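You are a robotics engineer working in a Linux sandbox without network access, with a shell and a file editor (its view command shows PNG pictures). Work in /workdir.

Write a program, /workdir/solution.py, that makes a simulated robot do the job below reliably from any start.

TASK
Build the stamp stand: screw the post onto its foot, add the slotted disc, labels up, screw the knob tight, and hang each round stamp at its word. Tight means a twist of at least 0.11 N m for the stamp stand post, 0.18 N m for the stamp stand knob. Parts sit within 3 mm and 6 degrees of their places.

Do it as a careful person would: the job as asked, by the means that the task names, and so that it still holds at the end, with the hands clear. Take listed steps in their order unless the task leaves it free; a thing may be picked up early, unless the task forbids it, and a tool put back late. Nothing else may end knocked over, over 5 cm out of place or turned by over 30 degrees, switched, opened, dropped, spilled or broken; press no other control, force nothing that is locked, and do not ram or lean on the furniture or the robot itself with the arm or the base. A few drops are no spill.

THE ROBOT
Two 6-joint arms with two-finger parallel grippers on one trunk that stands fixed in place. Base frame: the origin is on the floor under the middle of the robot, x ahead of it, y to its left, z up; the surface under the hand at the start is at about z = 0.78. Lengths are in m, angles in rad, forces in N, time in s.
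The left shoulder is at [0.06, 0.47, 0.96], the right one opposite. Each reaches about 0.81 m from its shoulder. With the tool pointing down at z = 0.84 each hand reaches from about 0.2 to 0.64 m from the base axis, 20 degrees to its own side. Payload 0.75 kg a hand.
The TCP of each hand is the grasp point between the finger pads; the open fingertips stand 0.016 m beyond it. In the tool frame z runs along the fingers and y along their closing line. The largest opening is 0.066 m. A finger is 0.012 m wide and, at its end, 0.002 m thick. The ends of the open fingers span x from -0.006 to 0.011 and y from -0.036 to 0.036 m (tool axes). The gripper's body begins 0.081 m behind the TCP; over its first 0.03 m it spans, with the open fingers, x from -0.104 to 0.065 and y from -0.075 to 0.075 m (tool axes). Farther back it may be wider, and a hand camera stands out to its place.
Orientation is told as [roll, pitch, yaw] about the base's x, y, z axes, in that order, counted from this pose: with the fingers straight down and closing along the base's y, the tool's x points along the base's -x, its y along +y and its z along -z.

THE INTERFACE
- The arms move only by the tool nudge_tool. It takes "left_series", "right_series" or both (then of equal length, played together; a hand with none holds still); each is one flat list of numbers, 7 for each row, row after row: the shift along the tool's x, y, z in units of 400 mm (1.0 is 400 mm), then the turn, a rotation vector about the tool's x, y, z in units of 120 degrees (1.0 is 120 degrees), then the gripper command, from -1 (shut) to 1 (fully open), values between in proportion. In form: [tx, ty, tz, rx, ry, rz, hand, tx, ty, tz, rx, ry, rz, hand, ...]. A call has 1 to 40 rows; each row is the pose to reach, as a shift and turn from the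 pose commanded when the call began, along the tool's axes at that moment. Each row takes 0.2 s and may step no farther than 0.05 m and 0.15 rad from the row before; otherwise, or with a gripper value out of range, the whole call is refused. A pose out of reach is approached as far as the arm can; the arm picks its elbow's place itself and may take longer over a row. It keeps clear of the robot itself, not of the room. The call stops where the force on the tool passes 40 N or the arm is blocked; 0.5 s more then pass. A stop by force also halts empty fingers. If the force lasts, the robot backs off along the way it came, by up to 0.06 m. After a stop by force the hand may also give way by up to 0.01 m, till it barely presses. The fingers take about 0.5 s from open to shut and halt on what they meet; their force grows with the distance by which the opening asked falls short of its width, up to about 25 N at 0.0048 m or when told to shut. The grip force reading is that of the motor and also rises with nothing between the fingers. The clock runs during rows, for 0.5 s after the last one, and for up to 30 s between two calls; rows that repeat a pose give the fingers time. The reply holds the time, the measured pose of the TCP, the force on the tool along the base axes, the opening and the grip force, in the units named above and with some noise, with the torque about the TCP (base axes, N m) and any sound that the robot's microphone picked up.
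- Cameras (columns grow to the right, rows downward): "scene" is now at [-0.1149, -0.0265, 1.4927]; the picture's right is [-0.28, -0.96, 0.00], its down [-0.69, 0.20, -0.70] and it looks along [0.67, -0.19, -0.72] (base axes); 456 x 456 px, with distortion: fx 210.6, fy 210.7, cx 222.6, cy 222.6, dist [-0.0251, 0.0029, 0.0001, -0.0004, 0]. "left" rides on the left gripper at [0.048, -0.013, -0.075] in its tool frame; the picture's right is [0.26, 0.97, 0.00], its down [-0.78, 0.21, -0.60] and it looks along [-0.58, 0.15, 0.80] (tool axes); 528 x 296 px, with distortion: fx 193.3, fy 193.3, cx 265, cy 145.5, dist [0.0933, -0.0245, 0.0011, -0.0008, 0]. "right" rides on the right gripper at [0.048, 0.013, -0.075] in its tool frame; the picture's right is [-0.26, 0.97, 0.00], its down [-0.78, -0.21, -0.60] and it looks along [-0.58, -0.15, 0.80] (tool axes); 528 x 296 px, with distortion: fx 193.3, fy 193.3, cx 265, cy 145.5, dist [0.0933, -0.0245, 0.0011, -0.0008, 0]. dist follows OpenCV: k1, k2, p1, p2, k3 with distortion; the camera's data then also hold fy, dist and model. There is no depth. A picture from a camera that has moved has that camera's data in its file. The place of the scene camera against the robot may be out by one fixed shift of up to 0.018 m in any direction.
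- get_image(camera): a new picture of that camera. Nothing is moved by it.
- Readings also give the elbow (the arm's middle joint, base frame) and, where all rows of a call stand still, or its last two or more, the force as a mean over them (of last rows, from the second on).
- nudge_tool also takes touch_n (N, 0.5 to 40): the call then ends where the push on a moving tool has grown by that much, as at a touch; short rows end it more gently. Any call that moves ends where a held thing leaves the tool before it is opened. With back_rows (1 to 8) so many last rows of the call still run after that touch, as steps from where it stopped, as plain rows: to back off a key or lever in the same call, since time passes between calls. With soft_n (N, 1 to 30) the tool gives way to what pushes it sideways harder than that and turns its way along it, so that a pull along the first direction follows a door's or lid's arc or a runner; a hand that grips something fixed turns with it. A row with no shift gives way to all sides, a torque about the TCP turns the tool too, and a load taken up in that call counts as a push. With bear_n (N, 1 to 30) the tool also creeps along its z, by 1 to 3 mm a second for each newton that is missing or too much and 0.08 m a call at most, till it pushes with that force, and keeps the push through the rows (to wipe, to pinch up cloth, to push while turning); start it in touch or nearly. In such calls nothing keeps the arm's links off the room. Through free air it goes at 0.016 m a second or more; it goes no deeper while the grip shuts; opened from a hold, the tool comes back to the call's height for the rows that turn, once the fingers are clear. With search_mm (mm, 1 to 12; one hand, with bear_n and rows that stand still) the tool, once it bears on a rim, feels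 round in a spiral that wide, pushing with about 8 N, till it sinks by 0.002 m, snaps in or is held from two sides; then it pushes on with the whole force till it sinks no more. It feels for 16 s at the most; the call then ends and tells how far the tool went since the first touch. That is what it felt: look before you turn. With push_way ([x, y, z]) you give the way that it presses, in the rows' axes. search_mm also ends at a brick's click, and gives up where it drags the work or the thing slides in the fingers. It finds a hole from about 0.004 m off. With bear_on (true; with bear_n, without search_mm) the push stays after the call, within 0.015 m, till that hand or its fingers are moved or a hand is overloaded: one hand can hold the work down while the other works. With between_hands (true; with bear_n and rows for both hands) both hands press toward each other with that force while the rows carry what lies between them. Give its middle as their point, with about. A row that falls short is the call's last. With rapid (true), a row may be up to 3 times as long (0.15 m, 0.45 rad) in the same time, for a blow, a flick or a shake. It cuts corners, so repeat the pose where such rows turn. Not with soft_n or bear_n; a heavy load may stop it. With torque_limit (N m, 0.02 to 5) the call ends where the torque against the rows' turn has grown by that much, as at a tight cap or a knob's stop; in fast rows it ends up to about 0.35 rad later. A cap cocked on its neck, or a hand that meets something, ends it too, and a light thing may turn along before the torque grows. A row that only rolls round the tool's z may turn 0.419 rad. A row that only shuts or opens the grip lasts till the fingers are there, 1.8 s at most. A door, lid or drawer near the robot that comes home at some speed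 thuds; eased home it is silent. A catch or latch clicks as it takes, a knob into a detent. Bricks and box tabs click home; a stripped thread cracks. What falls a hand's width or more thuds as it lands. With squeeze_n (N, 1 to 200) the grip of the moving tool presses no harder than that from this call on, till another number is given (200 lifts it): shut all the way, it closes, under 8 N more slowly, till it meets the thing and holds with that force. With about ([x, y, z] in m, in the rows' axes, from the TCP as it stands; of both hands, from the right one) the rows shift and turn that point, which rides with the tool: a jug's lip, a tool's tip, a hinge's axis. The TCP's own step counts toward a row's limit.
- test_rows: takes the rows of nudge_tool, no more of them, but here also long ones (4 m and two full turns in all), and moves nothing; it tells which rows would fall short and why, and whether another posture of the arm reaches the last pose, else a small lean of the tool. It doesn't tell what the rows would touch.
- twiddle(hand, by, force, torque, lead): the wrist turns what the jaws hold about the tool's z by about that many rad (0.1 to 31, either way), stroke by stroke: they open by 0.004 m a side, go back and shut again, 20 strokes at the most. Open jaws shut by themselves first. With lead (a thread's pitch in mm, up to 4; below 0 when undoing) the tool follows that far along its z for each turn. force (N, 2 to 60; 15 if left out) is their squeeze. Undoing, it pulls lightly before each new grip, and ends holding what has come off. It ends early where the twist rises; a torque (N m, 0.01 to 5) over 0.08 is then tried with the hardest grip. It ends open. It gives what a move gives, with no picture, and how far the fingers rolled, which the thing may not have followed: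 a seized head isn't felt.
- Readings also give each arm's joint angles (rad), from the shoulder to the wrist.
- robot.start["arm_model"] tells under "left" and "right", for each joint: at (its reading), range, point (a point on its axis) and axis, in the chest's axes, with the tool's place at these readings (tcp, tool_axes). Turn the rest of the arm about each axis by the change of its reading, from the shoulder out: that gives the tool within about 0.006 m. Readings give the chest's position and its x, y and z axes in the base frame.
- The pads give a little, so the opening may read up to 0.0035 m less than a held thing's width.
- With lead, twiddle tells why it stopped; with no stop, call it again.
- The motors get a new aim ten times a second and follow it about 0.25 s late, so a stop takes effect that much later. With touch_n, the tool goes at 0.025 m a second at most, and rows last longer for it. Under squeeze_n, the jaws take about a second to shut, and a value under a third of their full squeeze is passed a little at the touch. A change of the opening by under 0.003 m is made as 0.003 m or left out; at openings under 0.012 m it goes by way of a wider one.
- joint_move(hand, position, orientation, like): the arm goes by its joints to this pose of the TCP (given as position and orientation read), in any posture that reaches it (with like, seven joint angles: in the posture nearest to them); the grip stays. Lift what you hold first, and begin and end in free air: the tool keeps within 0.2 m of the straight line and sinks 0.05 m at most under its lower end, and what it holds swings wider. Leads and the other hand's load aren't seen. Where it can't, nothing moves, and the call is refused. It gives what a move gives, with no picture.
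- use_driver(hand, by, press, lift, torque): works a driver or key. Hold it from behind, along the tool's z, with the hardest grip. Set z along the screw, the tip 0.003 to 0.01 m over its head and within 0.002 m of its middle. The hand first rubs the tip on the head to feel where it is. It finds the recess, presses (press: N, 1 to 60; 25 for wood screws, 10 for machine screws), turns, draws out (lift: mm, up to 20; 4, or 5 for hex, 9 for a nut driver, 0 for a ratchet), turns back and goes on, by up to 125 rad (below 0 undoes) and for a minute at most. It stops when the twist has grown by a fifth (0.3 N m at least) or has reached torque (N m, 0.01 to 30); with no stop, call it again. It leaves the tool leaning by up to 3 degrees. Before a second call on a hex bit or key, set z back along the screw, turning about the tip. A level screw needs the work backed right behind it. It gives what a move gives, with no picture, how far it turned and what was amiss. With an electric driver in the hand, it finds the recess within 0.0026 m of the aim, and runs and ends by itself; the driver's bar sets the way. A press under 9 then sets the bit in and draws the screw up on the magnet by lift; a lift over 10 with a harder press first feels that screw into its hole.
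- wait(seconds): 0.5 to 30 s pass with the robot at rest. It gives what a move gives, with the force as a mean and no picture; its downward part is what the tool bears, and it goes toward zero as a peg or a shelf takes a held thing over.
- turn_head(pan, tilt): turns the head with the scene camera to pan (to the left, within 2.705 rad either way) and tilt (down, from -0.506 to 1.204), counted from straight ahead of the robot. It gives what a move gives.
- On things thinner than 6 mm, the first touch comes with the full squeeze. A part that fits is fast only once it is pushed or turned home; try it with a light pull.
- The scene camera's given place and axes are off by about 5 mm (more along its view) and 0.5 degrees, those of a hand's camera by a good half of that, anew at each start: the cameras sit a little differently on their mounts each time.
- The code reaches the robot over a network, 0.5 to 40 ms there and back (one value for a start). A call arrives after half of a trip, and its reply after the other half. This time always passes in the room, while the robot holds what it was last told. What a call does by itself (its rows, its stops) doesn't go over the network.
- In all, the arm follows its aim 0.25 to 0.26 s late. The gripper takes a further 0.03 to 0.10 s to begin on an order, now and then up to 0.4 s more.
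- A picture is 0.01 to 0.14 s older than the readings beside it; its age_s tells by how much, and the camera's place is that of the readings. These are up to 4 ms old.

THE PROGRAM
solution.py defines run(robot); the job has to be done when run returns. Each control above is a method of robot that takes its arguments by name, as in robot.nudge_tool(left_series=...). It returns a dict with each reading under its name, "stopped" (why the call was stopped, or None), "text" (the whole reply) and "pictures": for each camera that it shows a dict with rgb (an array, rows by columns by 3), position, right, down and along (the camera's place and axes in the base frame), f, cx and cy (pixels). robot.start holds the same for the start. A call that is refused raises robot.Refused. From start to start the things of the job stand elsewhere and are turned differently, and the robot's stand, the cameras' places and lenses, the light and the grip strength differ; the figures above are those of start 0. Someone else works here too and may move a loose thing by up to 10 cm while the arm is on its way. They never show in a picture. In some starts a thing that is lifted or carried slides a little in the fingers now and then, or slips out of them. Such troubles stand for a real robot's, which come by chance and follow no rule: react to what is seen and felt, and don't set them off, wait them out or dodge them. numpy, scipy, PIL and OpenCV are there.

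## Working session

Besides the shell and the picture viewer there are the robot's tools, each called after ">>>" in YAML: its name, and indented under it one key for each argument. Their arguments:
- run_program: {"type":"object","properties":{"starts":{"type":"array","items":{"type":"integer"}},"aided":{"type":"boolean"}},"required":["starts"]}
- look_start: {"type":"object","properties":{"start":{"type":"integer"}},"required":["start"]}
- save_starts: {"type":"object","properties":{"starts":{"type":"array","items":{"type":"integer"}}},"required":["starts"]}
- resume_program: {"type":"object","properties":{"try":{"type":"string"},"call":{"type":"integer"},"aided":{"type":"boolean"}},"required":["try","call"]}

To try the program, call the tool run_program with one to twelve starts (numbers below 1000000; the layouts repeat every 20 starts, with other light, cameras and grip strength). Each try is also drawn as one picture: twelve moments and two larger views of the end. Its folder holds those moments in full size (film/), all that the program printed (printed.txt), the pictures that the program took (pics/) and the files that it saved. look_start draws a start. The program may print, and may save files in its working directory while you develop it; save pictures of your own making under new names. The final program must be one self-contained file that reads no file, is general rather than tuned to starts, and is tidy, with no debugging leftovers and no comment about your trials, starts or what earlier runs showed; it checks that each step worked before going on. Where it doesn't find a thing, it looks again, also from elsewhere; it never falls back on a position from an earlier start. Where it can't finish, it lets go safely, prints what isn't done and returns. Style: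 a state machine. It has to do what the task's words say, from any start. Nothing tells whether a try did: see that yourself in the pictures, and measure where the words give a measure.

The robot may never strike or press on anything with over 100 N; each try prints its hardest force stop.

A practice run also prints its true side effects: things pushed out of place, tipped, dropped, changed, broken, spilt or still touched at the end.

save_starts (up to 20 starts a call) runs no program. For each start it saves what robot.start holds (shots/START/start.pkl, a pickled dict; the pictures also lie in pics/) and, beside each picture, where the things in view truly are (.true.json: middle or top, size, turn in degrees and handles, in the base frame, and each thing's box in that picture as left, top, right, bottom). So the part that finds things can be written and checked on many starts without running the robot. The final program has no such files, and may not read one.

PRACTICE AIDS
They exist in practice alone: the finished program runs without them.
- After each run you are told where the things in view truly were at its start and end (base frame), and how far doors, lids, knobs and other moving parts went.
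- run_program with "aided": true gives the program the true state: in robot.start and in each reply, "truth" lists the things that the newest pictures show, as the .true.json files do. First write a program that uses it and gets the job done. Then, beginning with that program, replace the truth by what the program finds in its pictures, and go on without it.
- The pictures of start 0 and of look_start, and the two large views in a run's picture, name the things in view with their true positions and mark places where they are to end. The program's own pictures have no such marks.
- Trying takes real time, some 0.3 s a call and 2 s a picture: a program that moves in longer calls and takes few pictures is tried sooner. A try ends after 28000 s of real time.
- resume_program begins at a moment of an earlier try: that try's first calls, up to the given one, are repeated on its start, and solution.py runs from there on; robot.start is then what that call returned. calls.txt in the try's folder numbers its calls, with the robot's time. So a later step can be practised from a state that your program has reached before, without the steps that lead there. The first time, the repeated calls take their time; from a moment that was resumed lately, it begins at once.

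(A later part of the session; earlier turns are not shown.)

>>> run_program:
  starts: [6,14,15,22,25,31]
  aided: true

```text
start 6: the program ran to its end; ended at 832 s after 501 calls; force stops 0; side effects: none; picture: runs/014_start6/film.png
truly, at the start (base frame, m): stamp stand foot middle [0.324, -0.165, 0.797], turned -92.0 degrees; slotted disc middle [0.397, -0.429, 0.79], turned 172.0 degrees; void stamp middle [0.355, -0.022, 0.814], turned -116.0 degrees; rush stamp middle [0.376, -0.273, 0.814], turned -132.0 degrees; due stamp middle [0.376, 0.081, 0.814], turned -109.0 degrees; posted stamp middle [0.243, -0.274, 0.814], turned -102.0 degrees; sent stamp middle [0.433, -0.05, 0.814], turned 109.0 degrees; copy stamp middle [0.461, -0.205, 0.814], turned -26.0 degrees; audit stamp middle [0.272, 0.084, 0.814], turned -114.0 degrees; draft stamp middle [0.308, -0.286, 0.814], turned -135.0 degrees; final stamp middle [0.297, -0.037, 0.814], turned -78.0 degrees; credit stamp middle [0.257, 0.026, 0.814], turned 47.0 degrees; stamp stand post middle [0.444, 0.13, 0.838], turned -127.0 degrees; stamp stand knob middle [0.342, 0.198, 0.789], turned -111.0 degrees; seal embosser lever middle [0.609, 0.01, 0.899], turned to -0.0 degrees (shut 0.0, open 50.0); rubber stamp middle [0.54, -0.34, 0.817], turned -90.0 degrees
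truly, at the end (base frame, m): stamp stand foot middle [0.321, -0.16, 0.797], turned -97.0 degrees; slotted disc middle [0.321, -0.159, 0.897], turned -159.0 degrees; void stamp middle [0.299, -0.097, 0.876], turned -100.0 degrees; rush stamp middle [0.266, -0.123, 0.876], turned 45.0 degrees; due stamp middle [0.255, -0.161, 0.876], turned -66.0 degrees; posted stamp middle [0.269, -0.2, 0.876], turned 68.0 degrees; sent stamp middle [0.305, -0.224, 0.876], turned 76.0 degrees; copy stamp middle [0.345, -0.221, 0.876], turned 146.0 degrees; audit stamp middle [0.377, -0.195, 0.876], turned -142.0 degrees; draft stamp middle [0.388, -0.157, 0.876], turned -98.0 degrees; final stamp middle [0.374, -0.117, 0.876], turned -120.0 degrees; credit stamp middle [0.338, -0.095, 0.876], turned 121.0 degrees; stamp stand post middle [0.321, -0.16, 0.86], turned 179.0 degrees; stamp stand knob middle [0.321, -0.16, 0.916], turned -30.0 degrees; blunt pencil middle [0.522, -0.503, 0.784], turned -92.0 degrees; postal scale tare key middle [0.502, 0.505, 0.81], slid to -0.0 (shut 0.0, open 0.002)
truly, parts that move: seal embosser lever turns from 0 (shut) to 50 (open) degrees: -0 at the start, -0 to -0 on the way, -0 at the end; badge slot punch lever turns from 0 (shut) to 50 (open) degrees: -0 at the start, -0 to -0 on the way, -0 at the end; postal scale tare key slides from 0 (shut) to 2 (open) mm: -0 at the start, -0 to -0 on the way, -0 at the end
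The stamp stand is built.

start 14: the program ran to its end; ended at 328 s after 153 calls; force stops 0; side effects: none; picture: runs/014_start14/film.png
truly, at the start (base frame, m): stamp stand foot middle [0.312, -0.305, 0.797], turned 1.0 degrees; slotted disc middle [0.361, -0.564, 0.79], turned -38.0 degrees; void stamp middle [0.365, -0.18, 0.814], turned -69.0 degrees; rush stamp middle [0.437, -0.301, 0.814], turned -121.0 degrees; due stamp middle [0.4, -0.05, 0.814], turned -85.0 degrees; posted stamp middle [0.258, -0.404, 0.814], turned -108.0 degrees; sent stamp middle [0.449, -0.105, 0.814], turned -68.0 degrees; copy stamp middle [0.437, -0.367, 0.814], turned -93.0 degrees; audit stamp middle [0.259, -0.031, 0.814], turned -173.0 degrees; draft stamp middle [0.312, -0.397, 0.814], turned -68.0 degrees; final stamp middle [0.264, -0.13, 0.814], turned -42.0 degrees; credit stamp middle [0.336, -0.076, 0.814], turned -112.0 degrees; stamp stand post middle [0.467, 0.041, 0.838], turned -61.0 degrees; stamp stand knob middle [0.301, 0.028, 0.789], turned 73.0 degrees; postal scale tare key middle [0.502, 0.405, 0.81], slid to -0.0 (shut 0.0, open 0.002); postal scale middle [0.58, 0.46, 0.799], turned -90.0 degrees
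truly, at the end (base frame, m): stamp stand foot middle [0.312, -0.305, 0.797], turned 1.0 degrees; slotted disc middle [0.361, -0.564, 0.79], turned -38.0 degrees; void stamp middle [0.365, -0.18, 0.814], turned -69.0 degrees; rush stamp middle [0.437, -0.301, 0.814], turned -121.0 degrees; due stamp middle [0.4, -0.05, 0.814], turned -85.0 degrees; posted stamp middle [0.253, -0.414, 0.814], turned -110.0 degrees; sent stamp middle [0.449, -0.105, 0.814], turned -68.0 degrees; copy stamp middle [0.419, -0.388, 0.814], turned -126.0 degrees; audit stamp middle [0.259, -0.031, 0.814], turned -173.0 degrees; draft stamp middle [0.312, -0.397, 0.814], turned -68.0 degrees; final stamp middle [0.264, -0.13, 0.814], turned -42.0 degrees; credit stamp middle [0.336, -0.076, 0.814], turned -112.0 degrees; stamp stand post middle [0.228, -0.373, 0.79], turned 62.0 degrees; stamp stand knob middle [0.301, 0.028, 0.789], turned 73.0 degrees; postal scale tare key middle [0.502, 0.405, 0.81], slid to -0.0 (shut 0.0, open 0.002); rubber stamp middle [0.54, -0.44, 0.817], turned -90.0 degrees
truly, parts that move: postal scale tare key slides from 0 (shut) to 2 (open) mm: -0 at the start, -0 to -0 on the way, -0 at the end; seal embosser lever turns from 0 (shut) to 50 (open) degrees: -0 at the start, -0 to -0 on the way, -0 at the end; badge slot punch lever turns from 0 (shut) to 50 (open) degrees: -0 at the start, -0 to -0 on the way, -0 at the end
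PLACE_POST: the post is not where it was
PLACE_POST: there is no way to take the post
PLACE_POST: there is no way to take the post
PLACE_POST: there is no way to take the post
PLACE_POST: there is no way to take the post
PLACE_POST: there is no way to take the post
Not done: the post is not in its place; the disc is not in its place; the knob is not in its place; the void is not in its place; the rush is not in its place; the due is not in its place; the posted is not in its place; the sent is not in its place; the copy is not in its place; the audit is not in its place; the draft is not in its place; the final is not in its place; the credit is not in its place; the post is not tight; the knob is not tight.

start 15: the program ran to its end; ended at 905 s after 526 calls; force stops 0; side effects: none; picture: runs/014_start15/film.png
truly, at the start (base frame, m): stamp stand foot middle [0.323, -0.177, 0.797], turned -95.0 degrees; slotted disc middle [0.367, -0.459, 0.79], turned -39.0 degrees; void stamp middle [0.323, -0.067, 0.814], turned 109.0 degrees; rush stamp middle [0.459, -0.184, 0.814], turned -93.0 degrees; due stamp middle [0.39, -0.078, 0.814], turned 112.0 degrees; posted stamp middle [0.263, -0.306, 0.814], turned -142.0 degrees; sent stamp middle [0.334, -0.006, 0.814], turned -92.0 degrees; copy stamp middle [0.397, -0.305, 0.814], turned -53.0 degrees; audit stamp middle [0.271, 0.083, 0.814], turned -158.0 degrees; draft stamp middle [0.423, -0.246, 0.814], turned 161.0 degrees; final stamp middle [0.259, 0.007, 0.814], turned -73.0 degrees; credit stamp middle [0.343, 0.077, 0.814], turned -4.0 degrees; stamp stand post middle [0.385, 0.02, 0.838], turned -126.0 degrees; stamp stand knob middle [0.395, 0.21, 0.789], turned 58.0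 degrees; seal embosser lever middle [0.609, 0.01, 0.899], turned to -0.0 degrees (shut 0.0, open 50.0); badge slot punch lever middle [0.619, -0.14, 0.893], turned to -0.0 degrees (shut 0.0, open 50.0)
truly, at the end (base frame, m): stamp stand foot middle [0.322, -0.173, 0.797], turned -99.0 degrees; slotted disc middle [0.322, -0.174, 0.897], turned 3.0 degrees; void stamp middle [0.325, -0.24, 0.876], turned -57.0 degrees; rush stamp middle [0.364, -0.225, 0.876], turned 119.0 degrees; due stamp middle [0.386, -0.192, 0.876], turned 57.0 degrees; posted stamp middle [0.384, -0.15, 0.876], turned -122.0 degrees; sent stamp middle [0.358, -0.118, 0.876], turned -162.0 degrees; copy stamp middle [0.318, -0.107, 0.876], turned -55.0 degrees; audit stamp middle [0.28, -0.122, 0.876], turned -170.0 degrees; draft stamp middle [0.256, -0.155, 0.876], turned -173.0 degrees; final stamp middle [0.26, -0.196, 0.876], turned -11.0 degrees; credit stamp middle [0.286, -0.229, 0.876], turned -124.0 degrees; stamp stand post middle [0.322, -0.173, 0.86], turned -139.0 degrees; stamp stand knob middle [0.322, -0.173, 0.916], turned 0.0 degrees; blunt pencil middle [0.522, -0.503, 0.784], turned -92.0 degrees; postal scale tare key middle [0.502, 0.505, 0.81], slid to -0.0 (shut 0.0, open 0.002)
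truly, parts that move: seal embosser lever turns from 0 (shut) to 50 (open) degrees: -0 at the start, -0 to -0 on the way, -0 at the end; badge slot punch lever turns from 0 (shut) to 50 (open) degrees: -0 at the start, -0 to -0 on the way, -0 at the end; postal scale tare key slides from 0 (shut) to 2 (open) mm: -0 at the start, -0 to -0 on the way, -0 at the end
CHECK: the disc is not where it was
The foot is nowhere to be seen.
Not done: the last check.

start 22: the program ran to its end; ended at 915 s after 545 calls; force stops 0; side effects: none; picture: runs/014_start22/film.png
truly, at the start (base frame, m): stamp stand foot middle [0.443, -0.199, 0.797], turned -92.0 degrees; slotted disc middle [0.416, -0.49, 0.79], turned -36.0 degrees; void stamp middle [0.376, -0.08, 0.814], turned 88.0 degrees; rush stamp middle [0.339, -0.248, 0.814], turned -61.0 degrees; due stamp middle [0.43, -0.075, 0.814], turned -96.0 degrees; posted stamp middle [0.328, -0.302, 0.814], turned -94.0 degrees; sent stamp middle [0.507, -0.069, 0.814], turned 163.0 degrees; copy stamp middle [0.512, -0.304, 0.814], turned -91.0 degrees; audit stamp middle [0.345, -0.03, 0.814], turned -89.0 degrees; draft stamp middle [0.382, -0.325, 0.814], turned -95.0 degrees; final stamp middle [0.336, -0.158, 0.814], turned -178.0 degrees; credit stamp middle [0.495, 0.004, 0.814], turned -91.0 degrees; stamp stand post middle [0.507, 0.08, 0.838], turned -94.0 degrees; stamp stand knob middle [0.38, 0.144, 0.789], turned -7.0 degrees; rubber stamp middle [0.59, -0.34, 0.817], turned -90.0 degrees; rubber stamp middle [0.59, -0.26, 0.817], turned -94.0 degrees
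truly, at the end (base frame, m): stamp stand foot middle [0.441, -0.192, 0.797], turned -93.0 degrees; slotted disc middle [0.441, -0.192, 0.897], turned 13.0 degrees; void stamp middle [0.455, -0.258, 0.876], turned -123.0 degrees; rush stamp middle [0.492, -0.235, 0.876], turned -127.0 degrees; due stamp middle [0.507, -0.198, 0.876], turned -158.0 degrees; posted stamp middle [0.498, -0.157, 0.876], turned -47.0 degrees; sent stamp middle [0.468, -0.13, 0.876], turned 143.0 degrees; copy stamp middle [0.427, -0.127, 0.876], turned -97.0 degrees; audit stamp middle [0.392, -0.148, 0.876], turned -86.0 degrees; draft stamp middle [0.375, -0.184, 0.876], turned -1.0 degrees; final stamp middle [0.384, -0.225, 0.876], turned 22.0 degrees; credit stamp middle [0.416, -0.253, 0.876], turned 178.0 degrees; stamp stand post middle [0.441, -0.192, 0.86], turned -140.0 degrees; stamp stand knob middle [0.441, -0.192, 0.916], turned -55.0 degrees; blunt pencil middle [0.572, -0.503, 0.784], turned -92.0 degrees; postal scale tare key middle [0.552, 0.505, 0.81], slid to -0.0 (shut 0.0, open 0.002)
truly, parts that move: seal embosser lever turns from 0 (shut) to 50 (open) degrees: -0 at the start, -0 to -0 on the way, -0 at the end; badge slot punch lever turns from 0 (shut) to 50 (open) degrees: -0 at the start, -0 to -0 on the way, -0 at the end; postal scale tare key slides from 0 (shut) to 2 (open) mm: -0 at the start, -0 to -0 on the way, -0 at the end
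CHECK: the due is not where it was
The stamp stand is built.

start 25: the program ran to its end; ended at 886 s after 528 calls; force stops 0; side effects: none; picture: runs/014_start25/film.png
truly, at the start (base frame, m): stamp stand foot middle [0.421, -0.241, 0.797], turned -1.0 degrees; slotted disc middle [0.409, -0.58, 0.79], turned 38.0 degrees; void stamp middle [0.518, -0.182, 0.814], turned -55.0 degrees; rush stamp middle [0.515, -0.273, 0.814], turned -75.0 degrees; due stamp middle [0.415, 0.035, 0.814], turned -86.0 degrees; posted stamp middle [0.314, -0.3, 0.814], turned -73.0 degrees; sent stamp middle [0.408, -0.11, 0.814], turned -177.0 degrees; copy stamp middle [0.512, -0.356, 0.814], turned -85.0 degrees; audit stamp middle [0.306, -0.06, 0.814], turned -138.0 degrees; draft stamp middle [0.399, -0.38, 0.814], turned -87.0 degrees; final stamp middle [0.317, -0.194, 0.814], turned 87.0 degrees; credit stamp middle [0.417, -0.058, 0.814], turned 170.0 degrees; stamp stand post middle [0.517, 0.068, 0.838], turned -94.0 degrees; stamp stand knob middle [0.307, 0.05, 0.789], turned 116.0 degrees; rubber stamp middle [0.59, -0.39, 0.817], turned -90.0 degrees; blunt pencil middle [0.572, -0.553, 0.784], turned -92.0 degrees
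truly, at the end (base frame, m): stamp stand foot middle [0.42, -0.241, 0.797], turned -3.0 degrees; slotted disc middle [0.421, -0.241, 0.897], turned 84.0 degrees; void stamp middle [0.487, -0.249, 0.876], turned 165.0 degrees; rush stamp middle [0.478, -0.208, 0.876], turned -155.0 degrees; due stamp middle [0.448, -0.18, 0.876], turned -149.0 degrees; posted stamp middle [0.406, -0.176, 0.876], turned -20.0 degrees; sent stamp middle [0.371, -0.197, 0.876], turned -60.0 degrees; copy stamp middle [0.355, -0.234, 0.876], turned 75.0 degrees; audit stamp middle [0.363, -0.274, 0.876], turned -58.0 degrees; draft stamp middle [0.393, -0.304, 0.876], turned 92.0 degrees; final stamp middle [0.436, -0.307, 0.876], turned 93.0 degrees; credit stamp middle [0.471, -0.285, 0.876], turned 41.0 degrees; stamp stand post middle [0.42, -0.241, 0.86], turned -115.0 degrees; stamp stand knob middle [0.42, -0.241, 0.916], turned 71.0 degrees; postal scale tare key middle [0.552, 0.455, 0.81], slid to -0.0 (shut 0.0, open 0.002); blunt pencil middle [0.572, -0.553, 0.784], turned -92.0 degrees
truly, parts that move: seal embosser lever turns from 0 (shut) to 50 (open) degrees: -0 at the start, -0 to -0 on the way, -0 at the end; badge slot punch lever turns from 0 (shut) to 50 (open) degrees: -0 at the start, -0 to -0 on the way, -0 at the end; postal scale tare key slides from 0 (shut) to 2 (open) mm: -0 at the start, -0 to -0 on the way, -0 at the end
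HANG_STAMP: the final is not where it was
The stamp stand is built.

start 31: the program ran to its end; ended at 892 s after 518 calls; force stops 0; side effects: none; picture: runs/014_start31/film.png
truly, at the start (base frame, m): stamp stand foot middle [0.423, -0.162, 0.797], turned 100.0 degrees; slotted disc middle [0.375, -0.518, 0.79], turned 117.0 degrees; void stamp middle [0.255, -0.144, 0.814], turned -31.0 degrees; rush stamp middle [0.418, -0.258, 0.814], turned -98.0 degrees; due stamp middle [0.363, -0.027, 0.814], turned -8.0 degrees; posted stamp middle [0.28, -0.35, 0.814], turned -6.0 degrees; sent stamp middle [0.455, -0.013, 0.814], turned -136.0 degrees; copy stamp middle [0.404, -0.345, 0.814], turned -98.0 degrees; audit stamp middle [0.245, -0.024, 0.814], turned 4.0 degrees; draft stamp middle [0.347, -0.299, 0.814], turned 174.0 degrees; final stamp middle [0.308, -0.072, 0.814], turned 80.0 degrees; credit stamp middle [0.251, 0.029, 0.814], turned -91.0 degrees; stamp stand post middle [0.292, 0.076, 0.838], turned -79.0 degrees; stamp stand knob middle [0.355, 0.09, 0.789], turned -62.0 degrees; rubber stamp middle [0.54, -0.34, 0.817], turned -90.0 degrees; rubber stamp middle [0.54, -0.26, 0.817], turned -94.0 degrees
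truly, at the end (base frame, m): stamp stand foot middle [0.423, -0.162, 0.797], turned 98.0 degrees; slotted disc middle [0.424, -0.162, 0.897], turned 159.0 degrees; void stamp middle [0.449, -0.099, 0.876], turned -61.0 degrees; rush stamp middle [0.407, -0.098, 0.876], turned 114.0 degrees; due stamp middle [0.372, -0.12, 0.876], turned 105.0 degrees; posted stamp middle [0.358, -0.158, 0.876], turned 72.0 degrees; sent stamp middle [0.367, -0.198, 0.876], turned 36.0 degrees; copy stamp middle [0.401, -0.224, 0.876], turned 172.0 degrees; audit stamp middle [0.442, -0.226, 0.876], turned -61.0 degrees; draft stamp middle [0.476, -0.205, 0.876], turned 70.0 degrees; final stamp middle [0.491, -0.166, 0.876], turned 27.0 degrees; credit stamp middle [0.479, -0.125, 0.876], turned -61.0 degrees; stamp stand post middle [0.423, -0.162, 0.86], turned -107.0 degrees; stamp stand knob middle [0.423, -0.162, 0.916], turned -111.0 degrees; blunt pencil middle [0.522, -0.503, 0.784], turned -92.0 degrees; postal scale tare key middle [0.502, 0.505, 0.81], slid to -0.0 (shut 0.0, open 0.002)
truly, parts that move: seal embosser lever turns from 0 (shut) to 50 (open) degrees: -0 at the start, -0 to -0 on the way, -0 at the end; postal scale tare key slides from 0 (shut) to 2 (open) mm: -0 at the start, -0 to -0 on the way, -0 at the end; badge slot punch lever turns from 0 (shut) to 50 (open) degrees: -0 at the start, -0 to -0 on the way, -0 at the end
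CHECK: the disc is not where it was
The foot is nowhere to be seen.
Not done: the last check.
```

```bash
cd /workdir/runs; grep -v "] find " 014_start14/dev.txt | cut -c1-220 | head -40; for r in 15 31 22; do echo; grep -A30 "== CHECK" 014_start$r/dev.txt | grep -E "check|stand by|on stand|TROUBLE" | cut -c1-150 | head -16; done; grep -B6 -A12 TROUBLE 014_start25/dev.txt | cut -c1-200
```

```text
[0 0] == SURVEY
[46 74] == PLACE_POST
[46 74] take post 1.018 22
[48 101] locate post sup 0.82 n 77 d [ 0.9  0.2  0.5 -5.1  7.7  0. ] at [462.3  42.4 780.5]
[50 103] locate post sup 0.73 n 77 d [ 0.1  0.3  0.1 -6.7 15.   0.1] at [462.4  42.6 780.5]
[54 108] grip post [ 0.12 -0.07 -0.36  0.48  0.35 -2.67] post [467, 41, 838] y-61 t0
[58 116] held post sup 0.69 n 65 d [  1.6   0.   -2.6  -3.4 -24.9  -0.1] at [ 310.1 -302.8  823.1]
[58 116] locate foot sup 0.80 n 46 d [-0.4 -0.6 -0.7 -0.6 -3.6 -0. ] at [ 306.9 -303.7  779.3]
[63 123] glide 1 [-0.01  0.26 -0.21]
[63 123] over post post [312, -304, 877] y-79 t1; foot [312, -305, 797] y1 t0
[64 125] short [0.42 0.09 1.97] [-0.6, -0.1, 1.1] post [312, -304, 872] y-79 t2; foot [312, -305, 797] y1 t0
[65 126] short [4.16 2.87 7.96] [-0.8, -0.1, 8.7] post [315, -302, 872] y-80 t6; foot [312, -305, 797] y1 t0
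[69 130] locate post sup 0.18 n 71 d [ 0.2  5.8 -0.5 13.3 -1.3 -0. ] at [ 303.9 -298.8  806.1]
[69 130] TROUBLE the post is not where it was
[69 130] == RECOVER
[73 136] == SEARCH
[81 155] stand by foot 0.8795745 [ 0.31 -0.3   0.78] foot [312, -305, 797] y1 t0
[81 155] == SEARCH
[90 180] on stand post 0.43049514 post [228, -373, 790] y62 t90
[90 180] refind post [(np.float32(0.4), array([[ 0.  ,  0.  ,  1.  ],
       [ 0.33, -0.09,  0.78]])), (np.float32(0.4), array([[-0.06,  1.  , -0.  ],
       [ 0.62, -0.4 ,  0.79]]))] post [228, -373, 790] y62 t90
[90 180] == PLACE_POST
[90 180] take post inf None
[90 180] shift copy right [ 0.41 -0.39] 0
[92 190] locate copy sup 0.76 n 68 d [ 0.3 -0.5 -0.1  4.2 -2.7 -0. ] at [ 432.2 -365.3  779.9]
[94 192] locate copy sup 0.76 n 71 d [ 0.3 -0.2 -0.9 -0.5 -0.8  0. ] at [ 432.6 -365.4  779.1]
[94 192] grip copy [ 0.21 -0.06 -0.86  1.54  2.18 -2.32] copy [437, -367, 814] y-93 t0
[98 199] held copy sup 0.75 n 52 d [-0.1  0.9  0.3 12.9 -1.1  0. ] at [ 415.9 -385.8  818.9]
[103 205] locate copy sup 0.81 n 67 d [ 1.1  0.   0.1  0.2 -9.1 -0. ] at [ 415.  -386.   780.1]
[103 205] take post inf None
[103 205] TROUBLE there is no way to take the post
[103 205] == RECOVER
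[107 212] == SEARCH
[115 231] stand by foot 0.8756166 [ 0.31 -0.3   0.78] foot [312, -305, 797] y1 t0
[115 231] == PLACE_POST
[115 231] take post inf None
[115 231] TROUBLE there is no way to take the post
[115 231] == RECOVER
[117 234] == SEARCH

[459 761] check audit 0.5068249 [-0.64  0.76  0.31]
[459 761] check copy 0.6694443 [-0.92  1.46  0.47]
[459 761] check credit 0.75375515 [-0.07  0.14 -0.09]
[459 761] check disc 0 [0. 0. 0.]
[459 761] TROUBLE the disc is not where it was
[470 789] stand by disc 0 False disc [322, -174, 897] y3 t0
[470 789] stand by foot 0 False foot [322, -173, 797] y-99 t0
[479 814] stand by disc 0 False disc [322, -174, 897] y3 t0
[479 814] stand by foot 0 False foot [322, -173, 797] y-99 t0
[523 892] stand by disc 0.2720419 [ 0.32 -0.17  0.89] disc [322, -174, 897] y3 t0
[523 892] stand by foot 0 False foot [322, -173, 797] y-99 t0

[451 746] check audit 0.8285196 [-0.84  0.7   0.03]
[451 746] check copy 0.7914 [-1.12  0.88  0.25]
[451 746] check credit 0.6728363 [ 0.16  0.32 -0.29]
[451 746] check disc 0 [0. 0. 0.]
[451 746] TROUBLE the disc is not where it was
[462 774] stand by disc 0.2924919 [ 0.43 -0.17  0.89] disc [424, -162, 897] y159 t0
[462 774] stand by foot 0 False foot [423, -162, 797] y98 t0
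[471 800] stand by disc 0.2924919 [ 0.43 -0.17  0.89] disc [424, -162, 897] y159 t0
[471 800] stand by foot 0 False foot [423, -162, 797] y98 t0
[515 879] stand by disc 0.29095882 [ 0.43 -0.17  0.89] disc [424, -162, 897] y159 t0
[515 879] stand by foot 0 False foot [423, -162, 797] y98 t0

[509 837] check audit 0.78661114 [0.79 2.13 0.68]
[509 837] check copy 0.6205164 [-0.56  3.26  0.35]
[509 837] check credit 0.7854713 [-0.13 -1.22  0.34]
[509 837] check disc 0.49877954 [-2.69  1.76 -1.36]
[509 837] check draft 0.6357438 [ 1.48 -0.47  0.01]
[509 837] check due 0.75054425 [-5.05 -0.8   0.05]
[509 837] TROUBLE the due is not where it was
[520 865] on stand due 0.8413335 due [507, -199, 876] y-156 t0
[542 905] check audit 0.7642462 [-2.01  2.56  0.68]
[542 905] check copy 0.603924 [-3.34  2.05  0.3 ]
[542 905] check credit 0.8001432 [ 1.88  0.2  -0.05]
[542 905] check disc 0.50277925 [-2.59 -1.22 -1.51]
[542 905] check draft 0.65125436 [ 0.1   1.25 -0.38]
[542 905] check due 0.75076824 [-1.61  0.85 -0.09]
[542 905] check final 0.62367934 [ 0.81 -0.24  0.01]
[542 905] check knob 0.92773825 [-3.25 -1.24 -1.17]
[313 503] locate disc sup 0.85 n 203 d [-0.  -0.1 -0.4  5.5 -2.5 -0.5] at [ 419.7 -244.8  886.1]
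[313 503] labels ['rush', 'due', 'posted', 'sent', 'copy', 'audit', 'draft', 'final', 'credit', 'void'] [0.36 0.49 0.79 0.6  0.73 0.84 0.58 0.48 0.97 0.62]
[313 503] == HANG_STAMP
[313 503] take final 0.3595 8.538e-07
[315 506] locate final sup 0.49 n 68 d [0.5 0.1 0.2 0.6 8.5 0. ] at [ 317.1 -196.2  780.2]
[317 508] locate final sup 0.16 n 76 d [  2.1  -0.3  -0.1   9.  -12.2  -0.4] at [ 319.2 -196.5  780.1]
[317 508] TROUBLE the final is not where it was
[317 508] == RECOVER
[321 515] == SEARCH
[330 539] on stand final 0 final [317, -194, 814] y87 t0
[330 539] refind final [(np.float32(0.55), array([[ 0.  ,  0.  ,  1.  ],
       [ 0.32, -0.2 ,  0.78]])), (np.float32(0.26), array([[-0.45, -0.89, -0.06],
       [ 0.57, -0.12,  0.79]]))] final [317, -194, 814] y87 t0
[330 539] == HANG_STAMP
[330 539] take posted 0.5426 12
[332 550] locate posted sup 0.78 n 80 d [-0.6 -0.3  0.5  2.  -5.2  0. ] at [ 312.5 -303.1  780.5]
[334 553] locate posted sup 0.81 n 87 d [ 0.6  0.  -1.2  0.7 -4.5  0. ] at [ 313.1 -303.   779.3]
[336 555] grip posted [ 0.23 -0.29 -0.7   4.33  1.74  0.69] posted [314, -300, 814] y-73 t0
[340 563] held posted sup 0.80 n 69 d [ 0.8  0.5 -0.9  4.5 -4.3 -0. ] at [ 401.8 -142.1  859. ]
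```

```bash
cd /workdir/runs; for r in 6 15 22 25 31; do echo "--- $r"; grep -E "tighten|gap|stroke.*True" 014_start$r/dev.txt | sed -E 's/\[[0-9]+, -?[0-9]+, ([0-9]+)\]/\1/g' | cut -c1-130; grep -E "short" 014_start$r/dev.txt | cut -c1-60 | tr '\n' ' '; echo; done
```

```text
--- 6
[125 229] stroke 0.2 True 1.244 -0.16 [-1.1, -1.5, -0.7] post 860 y-173 t0; foot 797 y-95 t0; disc 790 y172 t0
[136 239] tighten 0.1233 post 860 y-173 t0; foot 797 y-95 t0; disc 790 y172 t0
[139 241] tighten 0.17 post 860 y-173 t0; foot 797 y-95 t0; disc 790 y172 t0
[142 244] tighten 0.1567 post 860 y-174 t0; foot 797 y-95 t0; disc 790 y172 t0
[145 247] tighten 0.1167 post 860 y-174 t0; foot 797 y-95 t0; disc 790 y172 t0
[148 250] tighten 0.17 post 860 y-174 t0; foot 797 y-95 t0; disc 790 y172 t0
[151 252] tighten 0.1667 post 860 y-174 t0; foot 797 y-95 t0; disc 790 y172 t0
[154 255] tighten 0.1333 post 860 y-174 t0; foot 797 y-95 t0; disc 790 y172 t0
[157 258] tighten 0.2 post 860 y-175 t0; foot 797 y-95 t0; disc 790 y172 t0
[161 261] gap -0.2969 post 860 y-174 t0; foot 797 y-95 t0; disc 790 y172 t0
[293 468] stroke 0.2 True 2.592 -0.17 [-0.7, -0.8, 0.1] knob 916 y-24 t0; foot 797 y-97 t0; disc 897 y-159 t0
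[305 480] tighten 0.27 knob 916 y-30 t0; foot 797 y-97 t0; disc 897 y-159 t0
[309 483] gap -0.02153 knob 916 y-30 t0; foot 797 y-97 t0; disc 897 y-159 t0
[78 151] short [-0.55  0.24  0.26] [-1.3, -0.6, -1.2] post [ [79 152] short [0.39 0.44 4.18] [-4.5, -3.6, 2.1] post [324, [175 284] short [-0.09 -0.17 -0.75] [1.7, 1.4, -2.6] disc [3 [176 286] short [0.47 0.46 4.71] [0.5, 1.4, 6.1] disc [323,  [206 343] short [0.77 0.89 3.29] [2.5, 3.8, 5.1] knob [324,  [211 348] short [0.49 0.34 4.52] [0.5, 1.6, 5.0] knob [325,  [216 354] short [ 0.38 -0.32  1.15] [-1.0, -2.8, -0.5] knob  [217 355] short [ 0.29 -0.58  5.48] [-3.2, -5.9, 7.2] knob [ 
--- 15
[114 201] stroke 0.2 True 0.6133 -0.19 [0.0, 0.4, 2.3] post 860 y-123 t0; foot 797 y-97 t0; disc 790 y-39 t0
[125 211] tighten 0.1467 post 860 y-129 t0; foot 797 y-97 t0; disc 790 y-39 t0
[128 214] tighten 0.2333 post 860 y-135 t0; foot 797 y-97 t0; disc 790 y-39 t0
[132 218] gap 0.1679 post 860 y-135 t0; foot 797 y-97 t0; disc 790 y-39 t0
[245 410] stroke 0.2 True 2.552 -0.25 [-0.3, 0.4, 2.7] knob 916 y8 t0; foot 797 y-99 t0; disc 897 y9 t0
[259 424] tighten 0.09 knob 916 y8 t0; foot 797 y-99 t0; disc 897 y9 t0
[262 427] tighten 0.2267 knob 916 y2 t0; foot 797 y-99 t0; disc 897 y3 t0
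[265 430] tighten 0.3067 knob 916 y0 t0; foot 797 y-99 t0; disc 897 y3 t0
[269 433] gap -0.7815 knob 916 y0 t0; foot 797 y-99 t0; disc 897 y3 t0
[60 117] short [-0.48  0.07 -0.3 ] [-0.1, -1.0, -1.7] post [ [61 118] short [0.19 0.16 4.63] [-3.3, -3.2, 8.6] post [323, [143 238] short [-0.38 -0.44 -0.21] [-2.6, -1.9, -4.6] disc  [144 240] short [-0.12 -0.24  4.2 ] [-0.8, -1.0, 3.8] disc [ [178 300] short [0.08 0.26 0.36] [0.8, 1.1, 1.1] knob [323,  [179 301] short [0.44 0.52 4.79] [-2.2, -3.4, 5.3] knob [323 
--- 22
[133 234] stroke 0.2 True 1.066 -0.14 [-1.5, -0.3, -0.3] post 860 y-127 t0; foot 797 y-93 t0; disc 790 y-36 t0
[147 247] tighten 0.1567 post 860 y-131 t0; foot 797 y-93 t0; disc 790 y-36 t0
[150 250] tighten 0.1467 post 860 y-135 t0; foot 797 y-93 t0; disc 790 y-36 t0
[153 253] tighten 0.1933 post 860 y-140 t0; foot 797 y-93 t0; disc 790 y-36 t0
[157 256] gap -0.1869 post 860 y-140 t0; foot 797 y-93 t0; disc 790 y-36 t0
[274 434] stroke 0.2 True -2.494 -0.16 [-2.4, -1.5, 0.2] knob 916 y-49 t0; foot 797 y-92 t0; disc 897 y17 t0
[288 447] tighten 0.006667 knob 916 y-49 t0; foot 797 y-92 t0; disc 897 y18 t0
[291 450] tighten 0.2033 knob 916 y-52 t0; foot 797 y-92 t0; disc 897 y15 t0
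[294 452] tighten 0.29 knob 916 y-57 t0; foot 797 y-92 t0; disc 897 y10 t0
[298 456] gap 0.4167 knob 916 y-57 t0; foot 797 y-92 t0; disc 897 y10 t0
[85 160] short [-0.32  0.56  0.29] [-1.1, -0.8, -2.2] post [ [86 162] short [ 0.71 -0.18  3.79] [-3.6, -1.6, 1.1] post [4 [180 292] short [ 0.51 -0.62 -3.45] [4.5, 4.6, -3.4] disc [4 [181 294] short [ 0.59 -1.04  4.51] [-1.1, -0.8, 5.4] disc [ [199 320] short [-0.52  0.06  0.51] [-3.7, -2.3, -1.6] knob  [200 321] short [0.03 0.26 4.69] [-6.1, -4.3, 3.9] knob [442 
--- 25
[132 232] stroke 0.2 True 0.5783 -0.19 [0.8, 1.4, 1.1] post 860 y-104 t0; foot 797 y-3 t0; disc 790 y38 t0
[143 243] tighten 0.22 post 860 y-110 t0; foot 797 y-3 t0; disc 790 y38 t0
[147 246] gap 0.5117 post 860 y-110 t0; foot 797 y-3 t0; disc 790 y38 t0
[280 458] stroke 0.2 True 2.152 -0.2 [-1.9, -0.2, -0.1] knob 916 y81 t0; foot 797 y-3 t0; disc 897 y91 t0
[292 470] tighten 0.1867 knob 916 y76 t0; foot 797 y-3 t0; disc 897 y86 t0
[295 472] tighten 0.1433 knob 916 y73 t0; foot 797 y-3 t0; disc 897 y83 t0
[298 475] tighten 0.2667 knob 916 y70 t0; foot 797 y-3 t0; disc 897 y83 t0
[301 478] tighten 0.3633 knob 916 y69 t0; foot 797 y-3 t0; disc 897 y83 t0
[305 481] gap -0.906 knob 916 y69 t0; foot 797 y-3 t0; disc 897 y83 t0
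[83 159] short [ 0.33 -0.5  -0.46] [1.2, 0.8, -1.4] post [42 [84 160] short [0.83 0.39 3.58] [-0.7, -2.6, 1.7] post [421, [188 310] short [-0.16 -0.63 -0.25] [1.8, 1.2, -2.1] disc [4 [189 313] short [ 0.26 -0.09  3.86] [2.4, 0.5, 4.2] disc [42 [207 338] short [0.94 0.81 2.87] [5.9, 3.4, 2.7] knob [421,  [215 348] short [-0.95  0.1  -0.19] [2.1, 0.7, 1.8] knob [42 [216 350] short [-0.71  0.17  4.2 ] [-0.4, -1.1, 7.1] knob [ 
--- 31
[110 192] stroke 0.2 True 1.098 -0.14 [2.5, 2.1, 3.9] post 860 y-101 t0; foot 797 y99 t0; disc 790 y117 t0
[121 203] tighten 0.2333 post 860 y-101 t0; foot 797 y99 t0; disc 790 y117 t0
[125 206] gap 0.01349 post 860 y-101 t0; foot 797 y99 t0; disc 790 y117 t0
[242 380] stroke 0.2 True -2.393 -0.21 [-0.1, 0.7, 1.7] knob 916 y-101 t0; foot 797 y99 t0; disc 897 y165 t0
[255 392] tighten 0.2 knob 916 y-107 t0; foot 797 y99 t0; disc 897 y160 t0
[258 395] tighten 0.2167 knob 916 y-107 t0; foot 797 y99 t0; disc 897 y159 t0
[261 398] tighten 0.1333 knob 916 y-108 t0; foot 797 y99 t0; disc 897 y159 t0
[264 401] tighten 0.2567 knob 916 y-108 t0; foot 797 y99 t0; disc 897 y159 t0
[267 404] tighten 0.3133 knob 916 y-111 t0; foot 797 y98 t0; disc 897 y159 t0
[271 407] gap -0.4676 knob 916 y-111 t0; foot 797 y98 t0; disc 897 y159 t0
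[63 123] short [ 0.65 -0.08 -1.4 ] [3.7, 1.5, 0.6] post [423 [64 124] short [0.96 0.29 4.39] [-2.5, -2.4, 7.8] post [423, [141 234] short [ 0.3  -0.57 -1.9 ] [-1.2, -0.2, -3.9] disc  [142 237] short [ 0.72 -0.02  3.89] [2.4, 1.9, 3.6] disc [42 [161 264] short [-0.39 -0.49  0.98] [-3.1, -3.7, 1.3] knob [ [162 266] short [-0.36 -0.56  5.31] [-7.2, -5.2, 1.8] knob [ 
```

```bash
cd /workdir; ls; ls src dev runs; wc -l src/*.py
```

```text
dev
pics
runs
shots
solution.py
src
start0
tab.py
v
dev:
D.pkl
D2.pkl
S_007_start0.pkl
S_007_start12.pkl
S_007_start14.pkl
S_007_start7.pkl
__pycache__
an1.py
build.py
built.py
cal_005_start4.pkl
crop.py
discobs.pkl
dv.py
fit0.py
full.py
harness.py
kin.py
mont.py
names.py
src_v13
t1.py
t2.py
t3.py
t4.py
t5.py
t6.py
t7.py
t8.py
t9.py
u1.py
u10.py
u11.py
u12.py
u13.py
u14.py
u15.py
u16.py
u17.py
u18.py
u19.py
u2.py
u20.py
u21.py
u3.py
u4.py
u5.py
u6.py
u7.py
u8.py
u9.py
vis0.py

runs:
002_start1
003_start0
004_start0
004_start20
005_start0
005_start15
005_start4
005_start6
006_start0
007_start0
007_start12
007_start14
007_start7
008_start0
008_start1
008_start12
009_start12
010_start12
011_start12
012_start0
012_start1
012_start12
012_start4
013_start14
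013_start9
014_start14
014_start15
014_start22
014_start25
014_start31
014_start6

src:
__pycache__
a_base.py
b_vision.py
c_find.py
d_arm.py
devlog.py
e_room.py
f_bench.py
g_job.py
  184 src/a_base.py
  382 src/b_vision.py
  275 src/c_find.py
  232 src/d_arm.py
   21 src/devlog.py
  166 src/e_room.py
  234 src/f_bench.py
  489 src/g_job.py
 1983 total
```

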